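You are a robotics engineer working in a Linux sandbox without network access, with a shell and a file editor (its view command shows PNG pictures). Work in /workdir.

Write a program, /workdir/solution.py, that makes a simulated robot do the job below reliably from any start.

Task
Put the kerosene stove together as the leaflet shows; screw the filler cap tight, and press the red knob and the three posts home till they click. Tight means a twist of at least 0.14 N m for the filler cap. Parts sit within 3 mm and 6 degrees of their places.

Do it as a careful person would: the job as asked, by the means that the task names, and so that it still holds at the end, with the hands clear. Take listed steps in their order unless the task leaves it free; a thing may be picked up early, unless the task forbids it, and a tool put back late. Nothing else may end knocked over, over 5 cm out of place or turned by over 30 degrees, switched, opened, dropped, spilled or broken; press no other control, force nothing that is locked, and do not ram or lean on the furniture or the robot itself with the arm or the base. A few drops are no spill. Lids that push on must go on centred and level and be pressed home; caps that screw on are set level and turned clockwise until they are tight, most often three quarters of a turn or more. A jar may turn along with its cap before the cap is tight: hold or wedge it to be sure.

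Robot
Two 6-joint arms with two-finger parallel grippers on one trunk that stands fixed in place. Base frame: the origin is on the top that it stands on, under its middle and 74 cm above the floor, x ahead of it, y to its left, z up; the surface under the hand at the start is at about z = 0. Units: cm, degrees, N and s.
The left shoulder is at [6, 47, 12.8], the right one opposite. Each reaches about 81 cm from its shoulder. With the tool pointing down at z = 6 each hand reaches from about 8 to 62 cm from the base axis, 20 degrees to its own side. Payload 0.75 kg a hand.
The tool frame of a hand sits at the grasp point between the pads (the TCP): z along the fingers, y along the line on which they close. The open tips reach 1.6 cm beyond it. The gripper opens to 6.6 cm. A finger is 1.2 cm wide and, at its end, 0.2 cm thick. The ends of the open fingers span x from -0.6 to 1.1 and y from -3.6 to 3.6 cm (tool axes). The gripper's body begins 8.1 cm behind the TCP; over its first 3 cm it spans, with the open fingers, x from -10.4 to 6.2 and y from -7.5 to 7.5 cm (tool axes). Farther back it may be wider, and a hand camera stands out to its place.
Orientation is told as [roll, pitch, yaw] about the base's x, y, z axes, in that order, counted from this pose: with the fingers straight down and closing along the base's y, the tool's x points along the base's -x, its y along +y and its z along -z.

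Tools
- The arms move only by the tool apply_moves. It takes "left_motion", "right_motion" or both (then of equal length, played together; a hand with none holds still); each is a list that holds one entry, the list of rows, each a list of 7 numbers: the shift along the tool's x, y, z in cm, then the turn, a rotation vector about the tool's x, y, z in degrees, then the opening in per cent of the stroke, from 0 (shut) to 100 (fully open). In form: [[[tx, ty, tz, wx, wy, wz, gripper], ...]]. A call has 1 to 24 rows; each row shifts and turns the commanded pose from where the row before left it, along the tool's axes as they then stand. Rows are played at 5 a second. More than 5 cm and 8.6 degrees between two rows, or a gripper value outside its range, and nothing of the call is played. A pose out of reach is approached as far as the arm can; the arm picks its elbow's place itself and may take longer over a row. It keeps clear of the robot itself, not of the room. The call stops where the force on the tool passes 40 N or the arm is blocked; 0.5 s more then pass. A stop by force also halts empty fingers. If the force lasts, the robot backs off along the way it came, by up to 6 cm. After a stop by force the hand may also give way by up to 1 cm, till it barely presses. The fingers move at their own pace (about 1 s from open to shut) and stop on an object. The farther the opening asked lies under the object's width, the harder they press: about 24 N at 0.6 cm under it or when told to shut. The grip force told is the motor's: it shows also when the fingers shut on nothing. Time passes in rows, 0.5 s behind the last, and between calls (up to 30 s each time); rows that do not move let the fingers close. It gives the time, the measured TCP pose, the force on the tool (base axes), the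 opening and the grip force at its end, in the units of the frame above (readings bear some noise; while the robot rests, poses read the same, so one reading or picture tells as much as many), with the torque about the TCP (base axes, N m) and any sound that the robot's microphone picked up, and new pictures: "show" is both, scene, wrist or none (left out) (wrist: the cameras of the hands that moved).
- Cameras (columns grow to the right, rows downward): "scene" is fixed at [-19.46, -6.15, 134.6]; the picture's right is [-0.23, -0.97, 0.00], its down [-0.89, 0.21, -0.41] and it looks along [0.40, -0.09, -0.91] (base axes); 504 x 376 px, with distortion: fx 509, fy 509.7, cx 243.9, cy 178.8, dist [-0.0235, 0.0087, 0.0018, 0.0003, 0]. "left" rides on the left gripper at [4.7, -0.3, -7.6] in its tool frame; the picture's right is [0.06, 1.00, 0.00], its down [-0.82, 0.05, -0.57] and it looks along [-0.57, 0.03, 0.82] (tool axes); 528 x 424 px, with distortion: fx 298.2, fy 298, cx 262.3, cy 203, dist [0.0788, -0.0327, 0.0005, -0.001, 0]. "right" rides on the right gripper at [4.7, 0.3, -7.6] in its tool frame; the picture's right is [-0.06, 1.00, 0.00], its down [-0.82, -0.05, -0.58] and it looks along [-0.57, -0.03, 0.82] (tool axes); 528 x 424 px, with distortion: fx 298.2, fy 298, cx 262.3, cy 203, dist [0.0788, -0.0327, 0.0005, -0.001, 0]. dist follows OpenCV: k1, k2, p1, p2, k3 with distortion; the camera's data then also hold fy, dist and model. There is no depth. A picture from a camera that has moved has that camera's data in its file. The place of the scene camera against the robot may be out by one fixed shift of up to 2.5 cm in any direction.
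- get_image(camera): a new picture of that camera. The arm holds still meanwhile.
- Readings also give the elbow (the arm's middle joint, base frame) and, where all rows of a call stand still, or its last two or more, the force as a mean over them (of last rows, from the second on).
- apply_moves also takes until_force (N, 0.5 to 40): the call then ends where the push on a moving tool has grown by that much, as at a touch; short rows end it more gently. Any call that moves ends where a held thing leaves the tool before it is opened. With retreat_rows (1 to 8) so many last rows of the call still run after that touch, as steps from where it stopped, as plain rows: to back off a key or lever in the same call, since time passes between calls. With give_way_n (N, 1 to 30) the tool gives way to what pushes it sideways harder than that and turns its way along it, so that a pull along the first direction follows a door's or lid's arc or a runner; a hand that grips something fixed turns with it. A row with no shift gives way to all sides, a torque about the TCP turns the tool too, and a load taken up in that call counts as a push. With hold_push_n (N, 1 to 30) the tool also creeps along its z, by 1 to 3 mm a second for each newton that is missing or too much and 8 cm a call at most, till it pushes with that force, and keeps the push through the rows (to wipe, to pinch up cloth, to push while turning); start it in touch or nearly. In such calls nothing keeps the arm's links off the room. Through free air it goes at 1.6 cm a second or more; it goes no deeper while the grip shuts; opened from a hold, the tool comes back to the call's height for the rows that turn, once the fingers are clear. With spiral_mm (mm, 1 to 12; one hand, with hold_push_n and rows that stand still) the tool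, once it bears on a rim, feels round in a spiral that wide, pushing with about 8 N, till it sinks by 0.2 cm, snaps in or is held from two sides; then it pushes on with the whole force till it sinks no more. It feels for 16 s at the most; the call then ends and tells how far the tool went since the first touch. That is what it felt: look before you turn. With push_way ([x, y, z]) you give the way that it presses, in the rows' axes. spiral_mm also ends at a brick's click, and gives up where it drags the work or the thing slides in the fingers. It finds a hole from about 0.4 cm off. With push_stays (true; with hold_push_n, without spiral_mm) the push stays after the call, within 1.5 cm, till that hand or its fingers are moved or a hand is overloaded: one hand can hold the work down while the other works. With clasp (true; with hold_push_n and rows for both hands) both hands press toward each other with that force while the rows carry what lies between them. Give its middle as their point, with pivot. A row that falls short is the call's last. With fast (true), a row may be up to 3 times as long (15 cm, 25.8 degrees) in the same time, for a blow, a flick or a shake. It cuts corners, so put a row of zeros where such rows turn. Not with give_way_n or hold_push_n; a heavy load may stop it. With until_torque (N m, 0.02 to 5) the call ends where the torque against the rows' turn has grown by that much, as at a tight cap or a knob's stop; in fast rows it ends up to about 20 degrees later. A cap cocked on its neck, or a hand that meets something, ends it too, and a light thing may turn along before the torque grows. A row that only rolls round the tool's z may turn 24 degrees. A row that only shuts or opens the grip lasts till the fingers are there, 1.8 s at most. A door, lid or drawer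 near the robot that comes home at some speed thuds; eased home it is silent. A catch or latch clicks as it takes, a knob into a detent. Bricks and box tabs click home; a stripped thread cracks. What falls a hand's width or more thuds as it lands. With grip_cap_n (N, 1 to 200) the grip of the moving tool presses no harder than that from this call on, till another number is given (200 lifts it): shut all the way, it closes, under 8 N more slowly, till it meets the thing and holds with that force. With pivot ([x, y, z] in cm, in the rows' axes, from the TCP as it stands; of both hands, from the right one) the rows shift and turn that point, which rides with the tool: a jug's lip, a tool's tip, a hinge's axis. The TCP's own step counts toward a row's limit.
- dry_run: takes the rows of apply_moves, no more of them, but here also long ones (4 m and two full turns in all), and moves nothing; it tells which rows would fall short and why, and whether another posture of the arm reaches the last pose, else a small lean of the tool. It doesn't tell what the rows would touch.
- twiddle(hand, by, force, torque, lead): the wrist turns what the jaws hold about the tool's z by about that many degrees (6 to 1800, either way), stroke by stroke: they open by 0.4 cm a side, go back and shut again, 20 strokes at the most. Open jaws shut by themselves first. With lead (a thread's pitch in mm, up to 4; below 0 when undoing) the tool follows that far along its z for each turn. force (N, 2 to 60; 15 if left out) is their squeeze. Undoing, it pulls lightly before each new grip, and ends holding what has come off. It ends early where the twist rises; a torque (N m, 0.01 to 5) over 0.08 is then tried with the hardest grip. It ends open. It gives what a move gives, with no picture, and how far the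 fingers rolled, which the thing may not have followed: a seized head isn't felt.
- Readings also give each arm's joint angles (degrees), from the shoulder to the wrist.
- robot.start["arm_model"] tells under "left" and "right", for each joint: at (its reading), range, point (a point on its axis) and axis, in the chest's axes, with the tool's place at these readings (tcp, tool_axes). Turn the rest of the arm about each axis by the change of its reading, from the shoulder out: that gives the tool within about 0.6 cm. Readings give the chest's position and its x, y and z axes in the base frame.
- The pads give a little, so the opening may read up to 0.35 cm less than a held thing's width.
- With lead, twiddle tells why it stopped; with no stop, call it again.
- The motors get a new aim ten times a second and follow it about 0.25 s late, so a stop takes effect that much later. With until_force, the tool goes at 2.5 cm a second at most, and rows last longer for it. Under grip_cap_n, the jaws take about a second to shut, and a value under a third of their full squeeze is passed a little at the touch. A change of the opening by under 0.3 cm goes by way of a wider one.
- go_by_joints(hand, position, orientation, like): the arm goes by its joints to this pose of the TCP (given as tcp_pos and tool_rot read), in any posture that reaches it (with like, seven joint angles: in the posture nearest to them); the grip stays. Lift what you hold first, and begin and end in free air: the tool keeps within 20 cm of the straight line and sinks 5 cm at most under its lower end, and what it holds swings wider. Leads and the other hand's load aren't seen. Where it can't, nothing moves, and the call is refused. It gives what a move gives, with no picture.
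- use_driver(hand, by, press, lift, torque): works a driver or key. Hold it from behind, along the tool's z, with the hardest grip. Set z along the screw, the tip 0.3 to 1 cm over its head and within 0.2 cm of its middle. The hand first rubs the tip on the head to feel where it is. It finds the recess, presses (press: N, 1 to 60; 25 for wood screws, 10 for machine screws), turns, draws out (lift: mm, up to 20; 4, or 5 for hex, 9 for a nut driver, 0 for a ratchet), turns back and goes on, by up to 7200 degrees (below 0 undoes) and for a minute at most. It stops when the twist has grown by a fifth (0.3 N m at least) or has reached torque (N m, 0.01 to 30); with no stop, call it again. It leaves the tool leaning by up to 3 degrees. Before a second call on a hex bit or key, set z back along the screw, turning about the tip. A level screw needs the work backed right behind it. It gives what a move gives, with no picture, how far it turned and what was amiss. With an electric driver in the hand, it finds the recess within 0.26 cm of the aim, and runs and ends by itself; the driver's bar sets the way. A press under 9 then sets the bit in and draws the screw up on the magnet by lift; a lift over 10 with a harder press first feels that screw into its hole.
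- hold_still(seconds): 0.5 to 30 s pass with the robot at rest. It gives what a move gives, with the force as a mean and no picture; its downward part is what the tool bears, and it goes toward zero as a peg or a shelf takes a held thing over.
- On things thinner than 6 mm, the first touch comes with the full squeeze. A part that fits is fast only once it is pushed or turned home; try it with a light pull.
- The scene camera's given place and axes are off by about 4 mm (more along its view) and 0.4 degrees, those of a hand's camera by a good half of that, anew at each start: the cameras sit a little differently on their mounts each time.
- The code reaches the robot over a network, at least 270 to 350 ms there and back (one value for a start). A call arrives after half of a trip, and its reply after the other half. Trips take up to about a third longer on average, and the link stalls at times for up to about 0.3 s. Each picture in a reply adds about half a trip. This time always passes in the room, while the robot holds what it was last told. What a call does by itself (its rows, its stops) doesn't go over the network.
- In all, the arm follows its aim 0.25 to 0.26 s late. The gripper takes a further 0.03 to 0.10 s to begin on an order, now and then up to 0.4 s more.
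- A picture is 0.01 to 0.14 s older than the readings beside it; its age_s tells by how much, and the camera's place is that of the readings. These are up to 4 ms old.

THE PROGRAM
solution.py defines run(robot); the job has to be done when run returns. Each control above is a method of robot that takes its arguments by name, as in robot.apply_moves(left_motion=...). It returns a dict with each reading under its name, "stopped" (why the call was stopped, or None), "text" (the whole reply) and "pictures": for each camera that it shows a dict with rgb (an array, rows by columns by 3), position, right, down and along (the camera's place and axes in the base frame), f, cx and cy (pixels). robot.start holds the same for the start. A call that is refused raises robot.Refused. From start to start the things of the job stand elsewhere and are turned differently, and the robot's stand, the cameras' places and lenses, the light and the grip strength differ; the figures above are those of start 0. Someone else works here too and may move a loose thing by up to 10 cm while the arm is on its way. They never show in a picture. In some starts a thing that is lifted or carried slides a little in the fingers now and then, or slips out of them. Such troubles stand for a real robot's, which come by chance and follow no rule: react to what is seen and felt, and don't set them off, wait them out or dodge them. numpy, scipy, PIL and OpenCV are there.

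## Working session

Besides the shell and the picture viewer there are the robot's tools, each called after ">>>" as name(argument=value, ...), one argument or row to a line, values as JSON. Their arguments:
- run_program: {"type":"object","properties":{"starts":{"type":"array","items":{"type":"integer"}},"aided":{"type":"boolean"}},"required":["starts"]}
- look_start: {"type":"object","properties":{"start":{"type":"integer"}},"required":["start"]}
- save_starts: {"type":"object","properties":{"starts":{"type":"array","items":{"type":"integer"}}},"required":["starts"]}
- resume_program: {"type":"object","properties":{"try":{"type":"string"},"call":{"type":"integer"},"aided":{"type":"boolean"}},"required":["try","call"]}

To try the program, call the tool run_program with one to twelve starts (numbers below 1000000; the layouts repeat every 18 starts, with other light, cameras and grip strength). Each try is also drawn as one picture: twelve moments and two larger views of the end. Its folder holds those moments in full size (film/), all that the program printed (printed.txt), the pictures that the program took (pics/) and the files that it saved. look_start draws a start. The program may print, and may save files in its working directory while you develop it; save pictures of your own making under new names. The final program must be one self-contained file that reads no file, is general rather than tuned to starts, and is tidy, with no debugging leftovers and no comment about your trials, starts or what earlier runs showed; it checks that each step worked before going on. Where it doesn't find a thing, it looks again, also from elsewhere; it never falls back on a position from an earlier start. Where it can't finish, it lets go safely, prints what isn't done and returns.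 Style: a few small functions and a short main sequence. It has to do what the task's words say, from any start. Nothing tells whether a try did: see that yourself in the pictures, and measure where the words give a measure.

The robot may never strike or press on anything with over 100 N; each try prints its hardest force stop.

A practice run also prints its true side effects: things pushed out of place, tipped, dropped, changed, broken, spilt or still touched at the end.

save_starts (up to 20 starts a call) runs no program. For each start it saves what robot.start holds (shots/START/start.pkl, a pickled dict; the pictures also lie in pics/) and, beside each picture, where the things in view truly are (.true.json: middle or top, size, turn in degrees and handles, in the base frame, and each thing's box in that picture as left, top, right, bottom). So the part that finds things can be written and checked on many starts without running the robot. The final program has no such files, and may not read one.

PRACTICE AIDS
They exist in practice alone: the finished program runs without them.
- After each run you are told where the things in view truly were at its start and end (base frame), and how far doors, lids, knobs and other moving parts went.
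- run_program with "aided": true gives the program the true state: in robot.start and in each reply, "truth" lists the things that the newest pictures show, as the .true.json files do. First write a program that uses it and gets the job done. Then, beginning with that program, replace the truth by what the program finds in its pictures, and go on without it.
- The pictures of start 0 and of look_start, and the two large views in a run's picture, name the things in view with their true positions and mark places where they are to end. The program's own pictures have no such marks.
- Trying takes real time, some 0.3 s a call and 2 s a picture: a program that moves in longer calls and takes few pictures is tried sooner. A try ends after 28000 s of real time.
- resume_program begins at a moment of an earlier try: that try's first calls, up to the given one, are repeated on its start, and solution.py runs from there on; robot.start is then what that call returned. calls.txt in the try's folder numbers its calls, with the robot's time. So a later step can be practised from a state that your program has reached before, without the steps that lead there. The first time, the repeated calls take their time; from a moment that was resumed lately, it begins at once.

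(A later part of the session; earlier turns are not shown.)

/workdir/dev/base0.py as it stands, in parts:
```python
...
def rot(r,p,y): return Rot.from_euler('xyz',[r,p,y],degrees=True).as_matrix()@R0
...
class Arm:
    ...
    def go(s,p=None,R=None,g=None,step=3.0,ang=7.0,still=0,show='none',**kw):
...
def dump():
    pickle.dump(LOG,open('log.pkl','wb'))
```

View /workdir/runs/003_start9/film.png

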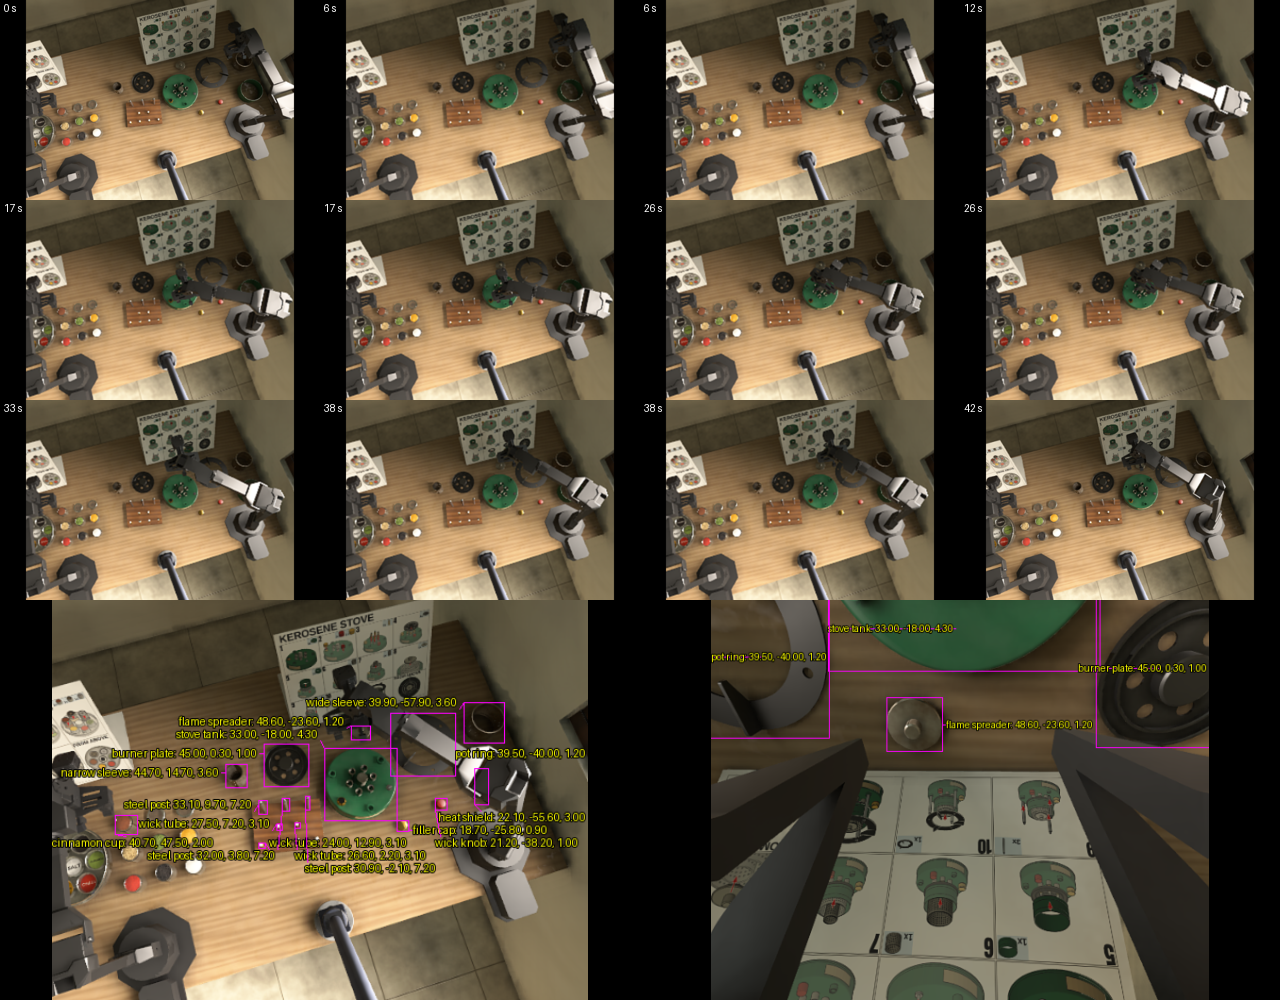

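```bash
cd /workdir; cat > mont.py <<'E'
import sys, cv2, numpy as np, os
# mont.py out scale ncols files...   (wrist pictures are turned upright)
out=sys.argv[1]; s=float(sys.argv[2]); n=int(sys.argv[3]); fs=sys.argv[4:]
ims=[]
for f in fs:
    im=cv2.imread(f)
    if f.endswith('_right.png') or f.endswith('_left.png'): im=im[::-1,::-1]
    im=cv2.resize(np.ascontiguousarray(im),None,fx=s,fy=s,interpolation=cv2.INTER_CUBIC if s>1 else cv2.INTER_AREA)
    g=float(os.environ.get('G',1))
    if g!=1: im=(255*(im/255.)**g).astype(np.uint8)
    cv2.putText(im,os.path.basename(f)[:-4],(3,14),0,0.5,(0,255,255),1); ims.append(im)
h=max(i.shape[0] for i in ims); w=max(i.shape[1] for i in ims)
ims=[cv2.copyMakeBorder(i,0,h-i.shape[0],0,w-i.shape[1],0) for i in ims]
while len(ims)%n: ims.append(ims[0]*0)
cv2.imwrite(out,np.vstack([np.hstack(ims[i:i+n]) for i in range(0,len(ims),n)]))
E
P=runs/003_start9/pics; G=0.7 python3 mont.py v/a.png 1.7 2 $P/02[1345]_right.png;  G=0.7 python3 mont.py v/b.png 1.7 2 $P/01[0357]_right.png
```

```text
(no output)
```

View /workdir/v/a.png

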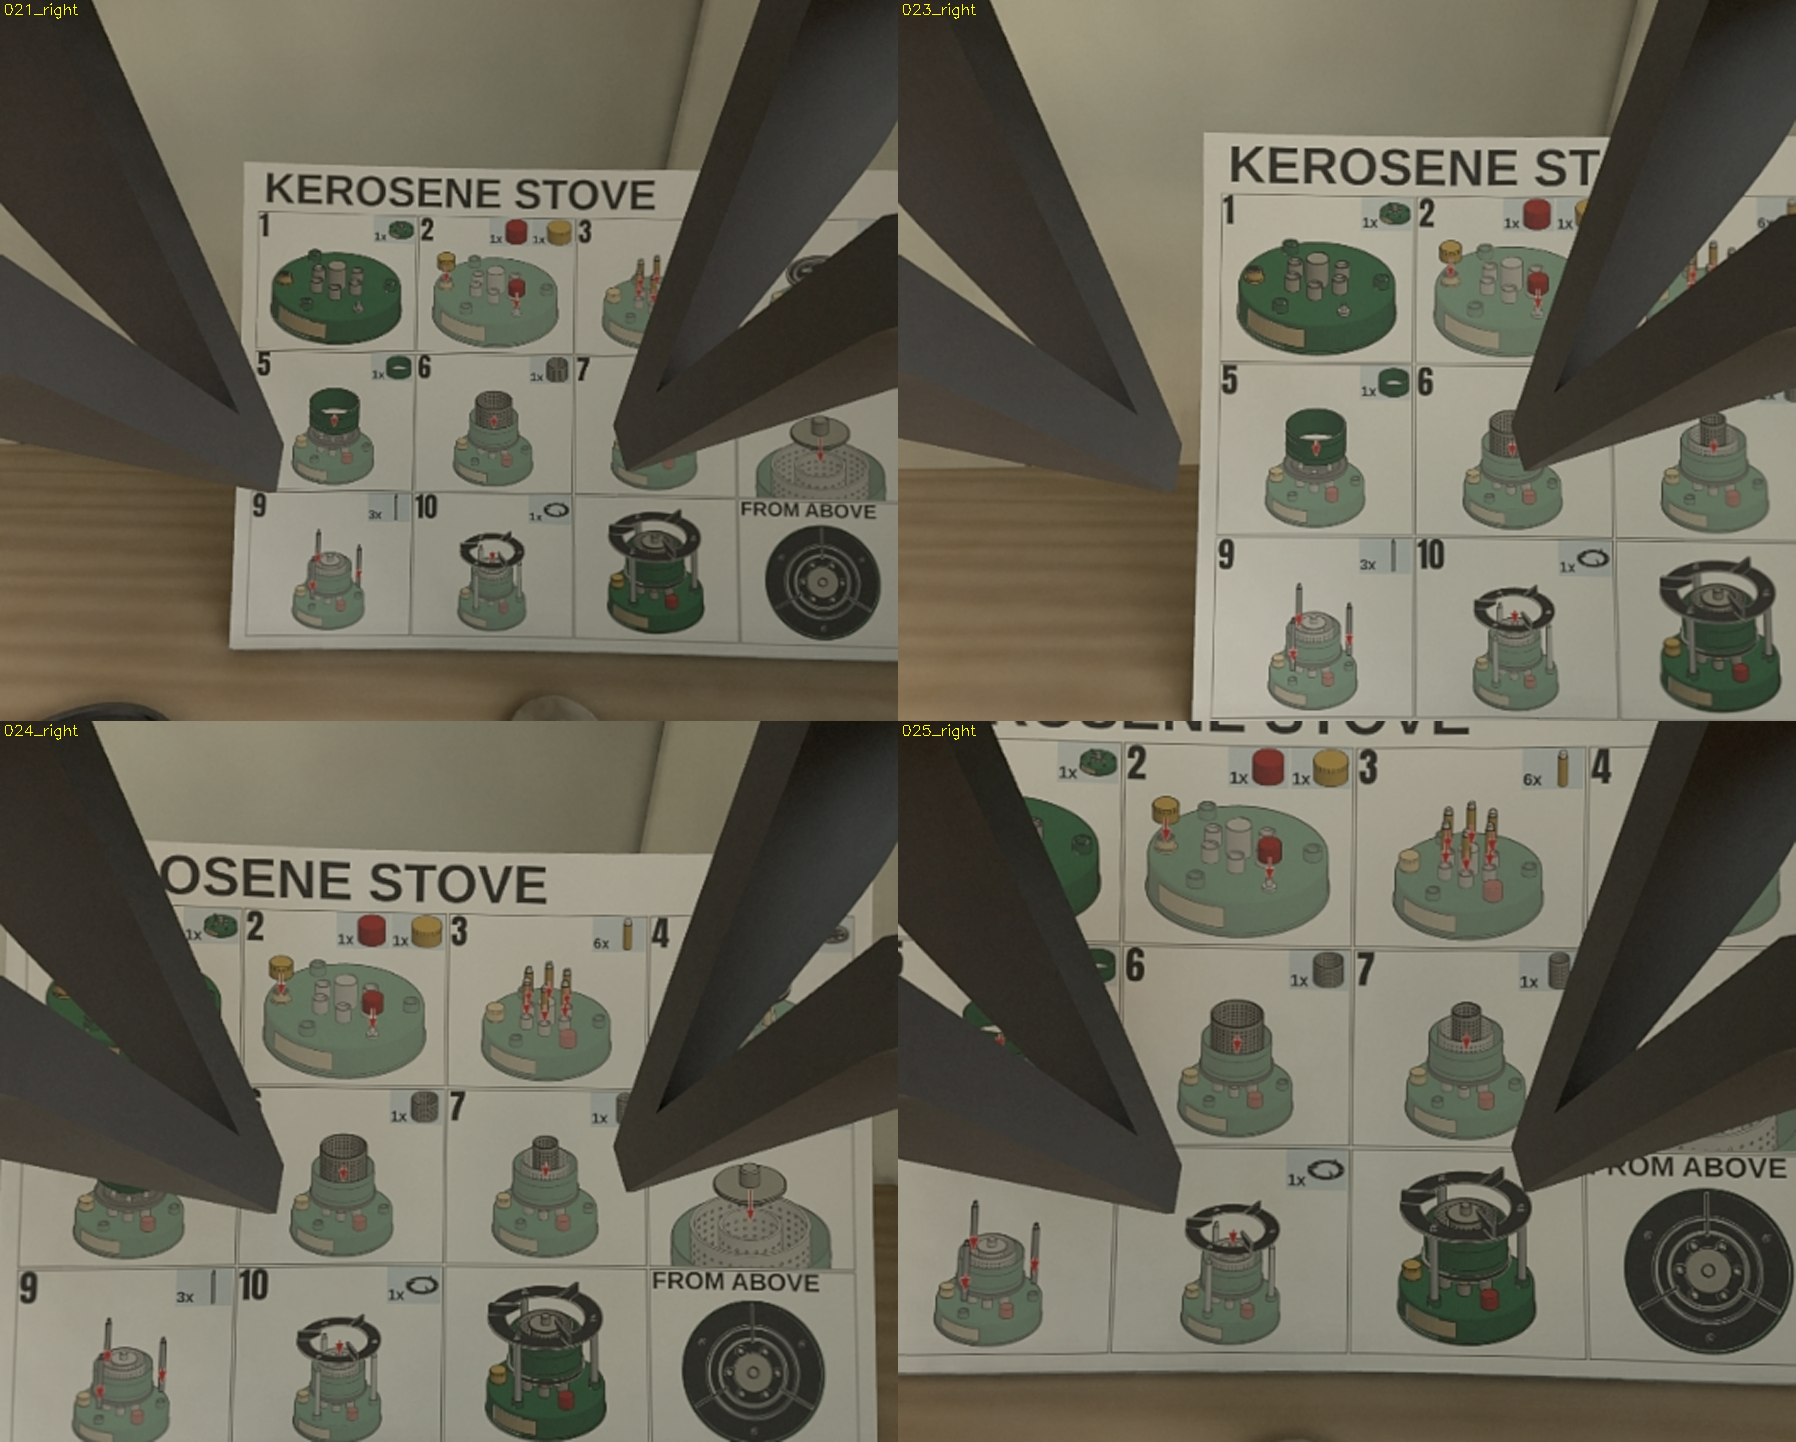

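View /workdir/v/b.png

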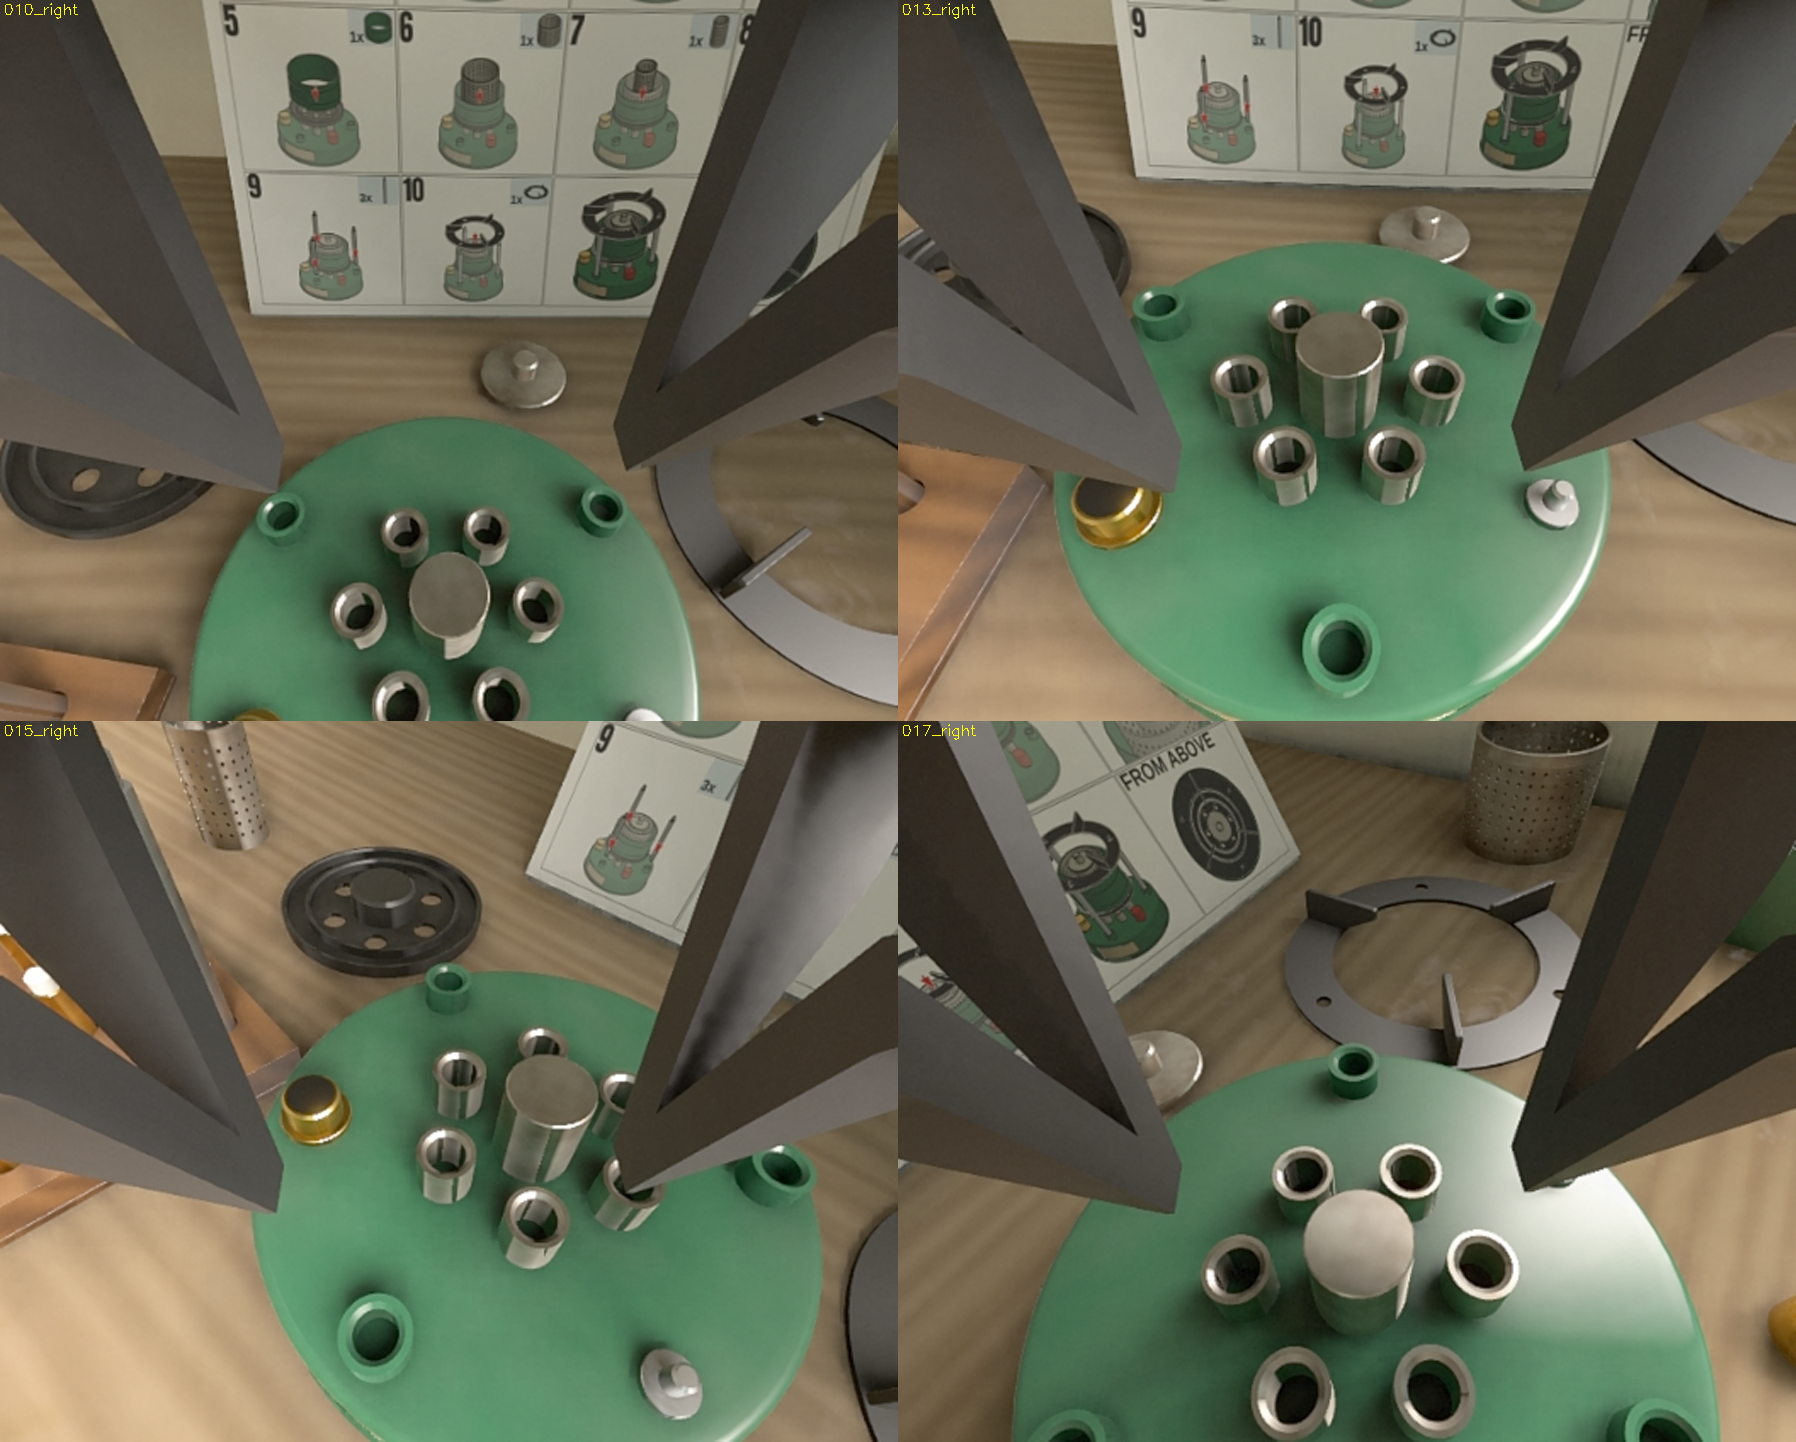

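```bash
cd /workdir; cat > dev/e2.py <<'E'
def view(a,t,d,yaw,pitch=0,**kw):
    R=rot(0,pitch,yaw); along=R@np.array([-.57,0,.82]); c=np.array(t)-d*along
    return a.go(c-R@np.array([4.7,0,-7.6]),R,show='wrist',still=1,step=4,**kw)
def run(robot):
    T={}
    for t in robot.start['truth']: T.setdefault(t['name'],[]).append(np.array(t['centre']))
    a=Arm(robot,'right'); b=Arm(robot,'left')
    t=time.time()
    try:
        a.go([39,-47,24])
        for n,vs in [('wide sleeve',[(20,-20,0),(18,30,10),(18,-30,-20)]),('heat shield',[(22,-20,10),(20,-60,0)]),('pot ring',[(26,0,10),(20,40,0),(16,-30,0),(16,90,-10)]),
                     ('wick knob',[(14,30,10),(14,70,-10)]),('filler cap',[(14,30,10),(14,70,-10)])]:
            a.go(a.p*[1,1,0]+[0,0,20])
            for d,y,p in vs: view(a,T[n][0],d,y,p)
        a.go(a.p*[1,1,0]+[0,0,20])
        for d,y,p,dx,dy in [(17,40,-20,0,0),(17,0,-20,0,0),(20,90,-20,0,0),(16,40,15,0,0),(16,90,0,-3,5),(16,-30,0,-3,-5),(24,40,0,0,0),(16,130,0,0,0)]:
            view(a,T['stove tank'][0]+[dx,dy,2],d,y,p)
        a.go(a.p*[1,1,0]+[0,0,22])
        a.go([42,-22,20],rot(0,0,0))
        for d,y,p in [(15,0,10),(15,-40,0)]: view(a,T['flame spreader'][0],d,y,p)
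        a.go(a.p*[1,1,0]+[0,0,22])
        for d,y,p in [(24,50,-10),(18,30,-10)]: view(a,T['burner plate'][0],d,y,p)
        a.go(a.p*[1,1,0]+[0,0,22])
        for d,y,p in [(26,70,-10),(22,70,-25)]: view(a,T['steel post'][1]+[-5,0,0],d,y,p)
        a.go(a.p*[1,1,0]+[0,0,22])
        a.go([39,-47,24],rot(0,0,0),show='wrist')
        for g in (70,40,20,0): a.go(g=g,still=4,show='wrist')
        b.go([36,25,24])
        for d,y,p in [(20,-40,0),(18,-30,-20)]: view(b,T['narrow sleeve'][0],d,y,p)
        b.go(b.p*[1,1,0]+[0,0,22])
        for d,y,p in [(28,-40,0),(24,0,0),(20,-80,-15)]: view(b,T['steel post'][1]+[-5,0,0],d,y,p)
        b.go(b.p*[1,1,0]+[0,0,24])
        print('real',time.time()-t)
    finally: dump()
E
cat dev/base0.py dev/e2.py > solution.py
```

```text
(no output)
```

>>> run_program(
  starts=[9,4],
  aided=true,
)

```text
start 9: the program ran to its end; ended at 130 s after 52 calls; force stops 2, the hardest at 52 N; side effects: none; picture: runs/004_start9/film.png
truly, at the start (base frame, cm): stove tank middle [33.0, -18.0, 4.3], turned -90.0 degrees; wick tube middle [24.0, 12.9, 3.1], turned 79.0 degrees; wick tube middle [27.5, 7.2, 3.1], turned 79.0 degrees; wick tube middle [26.6, 2.2, 3.1], turned 79.0 degrees; burner plate middle [45.0, 0.3, 1.0], turned -87.0 degrees; narrow sleeve middle [44.7, 14.7, 3.6], turned 60.0 degrees; wide sleeve middle [39.9, -57.9, 3.6], turned 78.0 degrees; heat shield middle [22.1, -55.6, 3.0], turned 120.0 degrees; flame spreader middle [48.6, -23.6, 1.2], turned 69.0 degrees; pot ring middle [39.5, -40.0, 1.2], turned -90.0 degrees; steel post middle [33.1, 9.7, 7.2], turned 79.0 degrees; steel post middle [32.0, 3.8, 7.2], turned 79.0 degrees; steel post middle [30.9, -2.1, 7.2], turned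 79.0 degrees; filler cap middle [18.7, -25.8, 0.9], turned 99.0 degrees; wick knob middle [21.2, -38.2, 1.0], turned 78.0 degrees; cinnamon cup middle [40.7, 47.5, 2.0], turned 90.0 degrees
truly, at the end (base frame, cm): stove tank middle [35.7, -14.7, 4.3], turned -94.0 degrees; wick tube middle [23.8, 13.3, 3.1], turned 80.0 degrees; wick tube middle [23.0, 8.4, 3.1], turned 80.0 degrees; wick tube middle [22.2, 3.4, 3.1], turned 81.0 degrees; wick tube middle [21.3, -1.5, 3.1], turned 81.0 degrees; wick tube middle [27.5, 7.6, 3.1], turned 80.0 degrees; wick tube middle [26.6, 2.7, 3.1], turned 80.0 degrees; burner plate middle [45.0, 0.3, 1.0], turned -87.0 degrees; narrow sleeve middle [44.7, 14.7, 3.6], turned 60.0 degrees; wide sleeve middle [39.9, -57.9, 3.6], turned 78.0 degrees; heat shield middle [22.1, -55.6, 3.0], turned 120.0 degrees; flame spreader middle [48.6, -23.6, 1.2], turned 69.0 degrees; pot ring middle [39.5, -40.0, 1.2], turned -90.0 degrees; steel post middle [33.0, 10.2, 7.2], turned 80.0 degrees; steel post middle [32.0, 4.3, 7.2], turned 80.0 degrees; steel post middle [31.0, -1.6, 7.2], turned 80.0 degrees
commanded pose is now the measured one
right t 96.9 cmd [23.06 -7.02 13.35] [  0. -25.  70.] err [10.8  -3.36 -4.93] [ -7.    5.4 -14.2] F [1.1, 1.9, -1.9] w 6.59 q [51.5, 14.5, 0.0, 100.7, 3.6, 48.7, -6.0]
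right t 98.5 cmd [23.06 -7.02 22.  ] [  0. -25.  70.] err [11.51 -2.54 -6.36] [ -8.9   6.6 -14.1] F [1.2, 0.3, -1.8] w 6.59 q [51.5, 13.5, 0.0, 87.2, 3.0, 65.4, -4.9]
right t 102.3 cmd [ 39. -47.  24.] [0. 0. 0.] err [ 1.56 -4.35 -1.26] [ -6.7   6.4 -13.7] F [-3.1, 0.0, -2.3] w 6.59 q [-3.6, 2.2, 0.0, 88.0, -6.4, 96.6, 9.8]
right t 104.5 cmd [ 39. -47.  24.] [0. 0. 0.] err [ 1.66 -4.38 -1.24] [ -6.6   6.2 -14. ] F [-2.5, 0.4, -1.1] w 4.61 q [-3.7, 2.3, 0.0, 87.8, -6.2, 96.5, 9.9]
right t 106.7 cmd [ 39. -47.  24.] [0. 0. 0.] err [ 1.64 -4.39 -1.22] [ -6.6   6.3 -14. ] F [-1.8, -0.9, -1.2] w 2.59 q [-3.7, 2.3, 0.0, 87.8, -6.2, 96.6, 10.0]
right t 108.8 cmd [ 39. -47.  24.] [0. 0. 0.] err [ 1.65 -4.42 -1.27] [ -6.7   6.4 -14.1] F [-3.9, 0.6, -1.9] w 1.31 q [-3.7, 2.4, 0.0, 87.7, -6.3, 96.7, 10.0]
right t 111.0 cmd [ 39. -47.  24.] [0. 0. 0.] err [ 1.7  -4.5  -1.23] [ -6.9   6.2 -14.1] F [-0.6, 0.4, -0.3] w 0.0 q [-3.7, 2.4, 0.0, 87.7, -6.5, 96.5, 10.0]
left t 113.5 cmd [36. 25. 24.] [0.  1.  0.1] err [-0.15  0.09 -0.24] [ 0.9 -0.1 -0.2] F [-3.0, 2.3, -1.7] w 6.59 q [36.4, 3.0, 0.0, 84.5, -0.2, 93.8, 36.2]
left t 115.7 cmd [39.57 19.01 12.4 ] [  0.   0. -40.] err [ 0.07  0.46 -0.31] [ 1.  -0.   0.7] F [-2.5, 2.4, 0.4] w 6.59 q [39.7, 17.4, 0.0, 87.2, -0.8, 76.0, 0.5]
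left t 117.7 cmd [38.05 18.54  8.43] [  0. -20. -30.] err [ 0.27  0.26 -0.7 ] [ 1.4  0.2 -0.1] F [3.2, -2.6, -1.5] w 6.59 q [43.6, 8.9, 0.0, 110.8, -8.1, 42.2, 18.4]
left t 119.8 cmd [38.05 18.54 22.  ] [  0. -20. -30.] err [ 0.13  0.14 -1.29] [1.8 0.7 0.6] F [0.7, -0.2, -0.5] w 6.59 q [44.0, 1.8, 0.0, 93.8, -6.2, 66.8, 16.0]
left t 122.0 cmd [18.37 11.04 22.56] [  0.   0. -40.] err [ 0.15  0.25 -0.62] [ 1.2 -1.  -0.1] F [-0.5, 4.1, -2.3] w 6.59 q [71.3, 4.2, 0.0, 86.5, -1.3, 90.1, 31.2]
left t 124.3 cmd [18.02  3.8  19.28] [0. 0. 0.] err [ 0.28  0.24 -0.81] [ 1.7 -0.7 -0.2] F [-0.2, 4.5, -1.8] w 6.59 q [74.5, 18.6, 0.0, 73.2, -1.1, 89.7, 74.3]
left t 127.9 cmd [25.48 12.42 13.97] [  0. -15. -80.] err [ 0.06  0.12 -0.9 ] [ 1.8 -0.4  0.1] F [1.5, -4.0, 0.3] w 6.59 q [58.3, 2.0, 0.0, 107.6, 5.0, 57.9, -24.0]
left t 129.7 cmd [25.48 12.42 24.  ] [  0. -15. -80.] err [ 0.02  0.09 -1.48] [ 2.3 -0.2 -0.4] F [0.3, -0.4, -2.0] w 6.59 q [58.4, -1.0, 0.0, 92.7, 4.4, 76.3, -22.8]
real 108.52960467338562

start 4: the program ran to its end; ended at 133 s after 52 calls; force stops 0; side effects: none; picture: runs/004_start4/film.png
truly, at the start (base frame, cm): stove tank middle [33.0, -18.0, 4.3], turned -90.0 degrees; burner plate middle [39.6, 0.9, 1.0], turned -89.0 degrees; narrow sleeve middle [39.7, 13.3, 3.6], turned 83.0 degrees; wide sleeve middle [43.5, -58.7, 3.6], turned 79.0 degrees; heat shield middle [27.3, -56.7, 3.0], turned 99.0 degrees; flame spreader middle [48.4, -22.3, 1.2], turned 82.0 degrees; pot ring middle [38.7, -39.4, 1.2], turned -90.0 degrees; steel post middle [25.3, 8.9, 7.2], turned 65.0 degrees; steel post middle [22.8, 3.5, 7.2], turned 65.0 degrees; steel post middle [20.2, -1.9, 7.2], turned 65.0 degrees; filler cap middle [18.6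, -24.0, 0.9], turned 65.0 degrees; wick knob middle [24.0, -31.4, 1.0], turned 110.0 degrees; cinnamon cup middle [40.7, 47.5, 2.0], turned 90.0 degrees; coriander cup middle [32.3, 47.2, 2.0], turned 90.0 degrees; cardamom cup middle [32.7, 39.2, 2.0], turned 90.0 degrees; cup lid middle [41.0, 39.3, 0.6], turned 90.0 degrees
truly, at the end (base frame, cm): stove tank middle [33.0, -18.0, 4.3], turned -90.0 degrees; wick tube middle [17.4, 14.3, 3.1], turned 65.0 degrees; wick tube middle [15.3, 9.8, 3.1], turned 65.0 degrees; wick tube middle [13.1, 5.3, 3.1], turned 65.0 degrees; wick tube middle [11.0, 0.7, 3.1], turned 65.0 degrees; wick tube middle [19.3, 7.9, 3.1], turned 65.0 degrees; wick tube middle [17.2, 3.3, 3.1], turned 65.0 degrees; burner plate middle [39.6, 0.9, 1.0], turned -89.0 degrees; narrow sleeve middle [39.7, 13.3, 3.6], turned 83.0 degrees; wide sleeve middle [43.5, -58.7, 3.6], turned 79.0 degrees; heat shield middle [27.3, -56.7, 3.0], turned 99.0 degrees; flame spreader middle [48.4, -22.3, 1.2], turned 82.0 degrees; pot ring middle [38.7, -39.4, 1.2], turned -90.0 degrees; steel post middle [25.3, 8.9, 7.2], turned 65.0 degrees; steel post middle [22.8, 3.5, 7.2], turned 65.0 degrees; steel post middle [20.2, -1.9, 7.2], turned 65.0 degrees
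 -1.  -0.5] F [-0.5, 4.0, 1.3] w 6.59 q [80.1, 2.6, 0.0, 96.5, -3.2, 72.6, 11.2]
right t 99.0 cmd [13.86 -7.32 13.35] [  0. -25.  70.] err [ 0.33 -0.05 -0.91] [-1.7 -0.8 -0.1] F [1.0, 3.4, 0.4] w 6.59 q [81.1, -1.4, 0.0, 115.4, -8.3, 43.3, 15.8]
right t 100.6 cmd [13.86 -7.32 22.  ] [  0. -25.  70.] err [ 0.25 -0.29 -1.49] [-2.2 -0.8 -0.6] F [0.1, 0.1, -2.0] w 6.59 q [81.3, -5.8, 0.0, 104.3, -7.0, 59.3, 14.0]
right t 104.7 cmd [ 39. -47.  24.] [0. 0. 0.] err [-0.42  0.35 -0.52] [0.1 0.  0.6] F [-3.3, -0.4, -2.4] w 6.59 q [0.6, -6.4, 0.0, 96.1, 0.1, 90.3, -0.1]
right t 106.9 cmd [ 39. -47.  24.] [0. 0. 0.] err [-0.3   0.24 -0.44] [0.2 0.1 0.4] F [-2.4, 1.6, -1.8] w 4.61 q [0.3, -6.1, 0.0, 95.5, 0.2, 90.7, -0.1]
right t 109.1 cmd [ 39. -47.  24.] [0. 0. 0.] err [-0.25  0.16 -0.46] [-0.   0.2  0.1] F [-0.6, -0.4, -0.8] w 2.6 q [0.3, -5.9, 0.0, 95.4, 0.0, 90.7, 0.1]
right t 111.3 cmd [ 39. -47.  24.] [0. 0. 0.] err [-0.26  0.19 -0.44] [0.1 0.2 0.1] F [-1.9, -0.6, -2.2] w 1.3 q [0.3, -5.9, 0.0, 95.4, 0.1, 90.8, 0.1]
right t 113.5 cmd [ 39. -47.  24.] [0. 0. 0.] err [-0.19  0.21 -0.4 ] [0.1 0.  0.1] F [-1.6, -0.8, -0.2] w 0.0 q [0.3, -5.9, 0.0, 95.3, 0.1, 90.6, 0.1]
left t 116.1 cmd [36. 25. 24.] [-0.1  1.1  0. ] err [0.   0.27 0.17] [ 1.   0.1 -0.2] F [-2.4, 1.9, -2.0] w 6.59 q [35.9, 3.2, 0.0, 83.5, 0.0, 94.9, 35.6]
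left t 118.3 cmd [34.57 17.61 12.4 ] [  0.   0. -40.] err [0.28 0.05 0.2 ] [ 0.2 -0.8  0.4] F [0.1, -0.2, 1.5] w 6.59 q [45.9, 12.3, 0.0, 93.8, -0.8, 73.6, 6.4]
left t 120.3 cmd [33.05 17.14  8.43] [  0. -20. -30.] err [ 0.23  0.22 -0.49] [1.5 0.2 0.1] F [2.4, -3.1, -0.6] w 6.59 q [51.3, 4.9, 0.0, 115.9, -11.9, 42.4, 28.8]
left t 122.3 cmd [33.05 17.14 22.  ] [  0. -20. -30.] err [ 0.02  0.24 -1.29] [1.8 0.2 0.2] F [0.4, 0.2, -2.1] w 6.59 q [51.6, -3.0, 0.0, 99.6, -8.9, 66.5, 23.8]
left t 124.8 cmd [ 9.17 10.74 22.56] [  0.   0. -40.] err [ 0.11  0.18 -0.69] [ 1.2 -1.2 -0.1] F [0.3, 2.7, -1.4] w 6.59 q [85.5, 1.3, 0.0, 90.3, -1.3, 89.6, 45.4]
left t 127.2 cmd [ 8.82  3.5  19.28] [0. 0. 0.] err [ 0.27  0.56 -0.81] [ 1.4 -1.  -0.1] F [0.4, 4.6, -1.9] w 6.59 q [86.3, 15.1, 0.0, 78.2, -1.0, 88.0, 86.3]
left t 130.8 cmd [16.28 12.12 13.97] [  0. -15. -80.] err [ 0.08  0.01 -0.67] [ 1.2 -0.8 -0.1] F [0.1, -3.7, -0.2] w 6.59 q [73.0, -4.7, 0.0, 115.2, 0.9, 55.6, -7.6]
left t 132.6 cmd [16.28 12.12 24.  ] [  0. -15. -80.] err [-0.14  0.3  -1.12] [ 1.8 -0.5 -0.1] F [0.9, -0.3, -2.0] w 6.59 q [73.2, -8.5, 0.0, 100.5, 0.8, 74.8, -7.2]
real 105.13531470298767
```

```bash
cd /workdir; ls runs; grep -h -e real -e STOP runs/00[45]*/printed.txt; ls runs/004_start9/pics/*.png | xargs -n1 basename | tr '\n' ' '
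```

```text
002_start9
003_start9
004_start4
004_start9
real 105.13531470298767
STOPPED stopped in row 4 (right hand): the force on the tool passed its limit at 40 N (the readings are from after the stop); the commanded pose is now the measured one
STOPPED stopped in row 4 (right hand): the force on the tool passed its limit at 52 N (the readings are from after the stop); the commanded pose is now the measured one
real 108.52960467338562
000_left.png 000_right.png 000_scene.png 003_right.png 004_right.png 006_right.png 008_right.png 010_right.png 012_right.png 014_right.png 015_right.png 017_right.png 020_right.png 021_right.png 024_right.png 025_right.png 028_right.png 029_right.png 030_right.png 032_right.png 033_right.png 035_right.png 036_right.png 038_right.png 042_right.png 044_right.png 046_right.png 048_right.png 050_right.png 052_right.png 054_right.png 056_right.png 057_right.png 058_right.png 060_right.png 062_left.png 064_left.png 066_left.png 068_left.png 069_left.png 
```

```bash
cd /workdir; grep -B2 -A1 STOP runs/004_start9/printed.txt; P=runs/004_start9/pics; G=0.7 python3 mont.py v/a.png 1.2 3 $P/0{03,04,06,08,10,12,14,15,17}_right.png;  G=0.7 python3 mont.py v/b.png 1.2 3 $P/0{20,21,24,25,42,44,46,48}_right.png $P/064_left.png
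```

```text
right t 85.7 cmd [ 45.65 -21.13  22.  ] [  0.   0. -40.] err [ 6.84 -6.73 -4.87] [ -7.7   5.9 -19. ] F [-6.6, -2.5, -2.0] w 6.59 q [23.6, 40.0, 0.0, 40.7, -3.3, 108.5, 81.8]
right t 89.3 cmd [37.97 -8.08 11.34] [ -0. -10.  50.] err [10.13 -6.13 -5.85] [ -7.8   5.7 -19.2] F [-1.0, 0.2, 0.8] w 6.59 q [38.7, 40.3, 0.0, 62.0, -2.3, 77.4, 8.2]
STOPPED stopped in row 4 (right hand): the force on the tool passed its limit at 40 N (the readings are from after the stop); the commanded pose is now the measured one
right t 91.1 cmd [39.18 -3.06  7.09] [  0. -10.  30.] err [10.68 -8.16 -4.94] [ -8.1   6.4 -14.7] F [6.6, 5.4, 2.3] w 6.59 q [40.9, 52.1, 0.0, 46.5, -5.0, 82.7, 25.9]
right t 92.8 cmd [39.18 -3.06 22.  ] [  0. -10.  30.] err [ 11.51  -7.55 -12.32] [ -8.3   6.5 -14.9] F [-2.3, -1.8, 0.7] w 6.59 q [40.9, 60.0, 0.0, 16.7, -5.1, 104.8, 24.1]
right t 95.2 cmd [22.78 -7.8  18.95] [  0. -10.  70.] err [ 10.62  -3.68 -10.4 ] [ -9.    6.4 -14.8] F [3.4, 4.2, -0.4] w 6.59 q [51.7, 22.3, 0.0, 86.8, 1.6, 72.0, -3.9]
STOPPED stopped in row 4 (right hand): the force on the tool passed its limit at 52 N (the readings are from after the stop); the commanded pose is now the measured one
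right t 96.9 cmd [23.06 -7.02 13.35] [  0. -25.  70.] err [10.8  -3.36 -4.93] [ -7.    5.4 -14.2] F [1.1, 1.9, -1.9] w 6.59 q [51.5, 14.5, 0.0, 100.7, 3.6, 48.7, -6.0]
```

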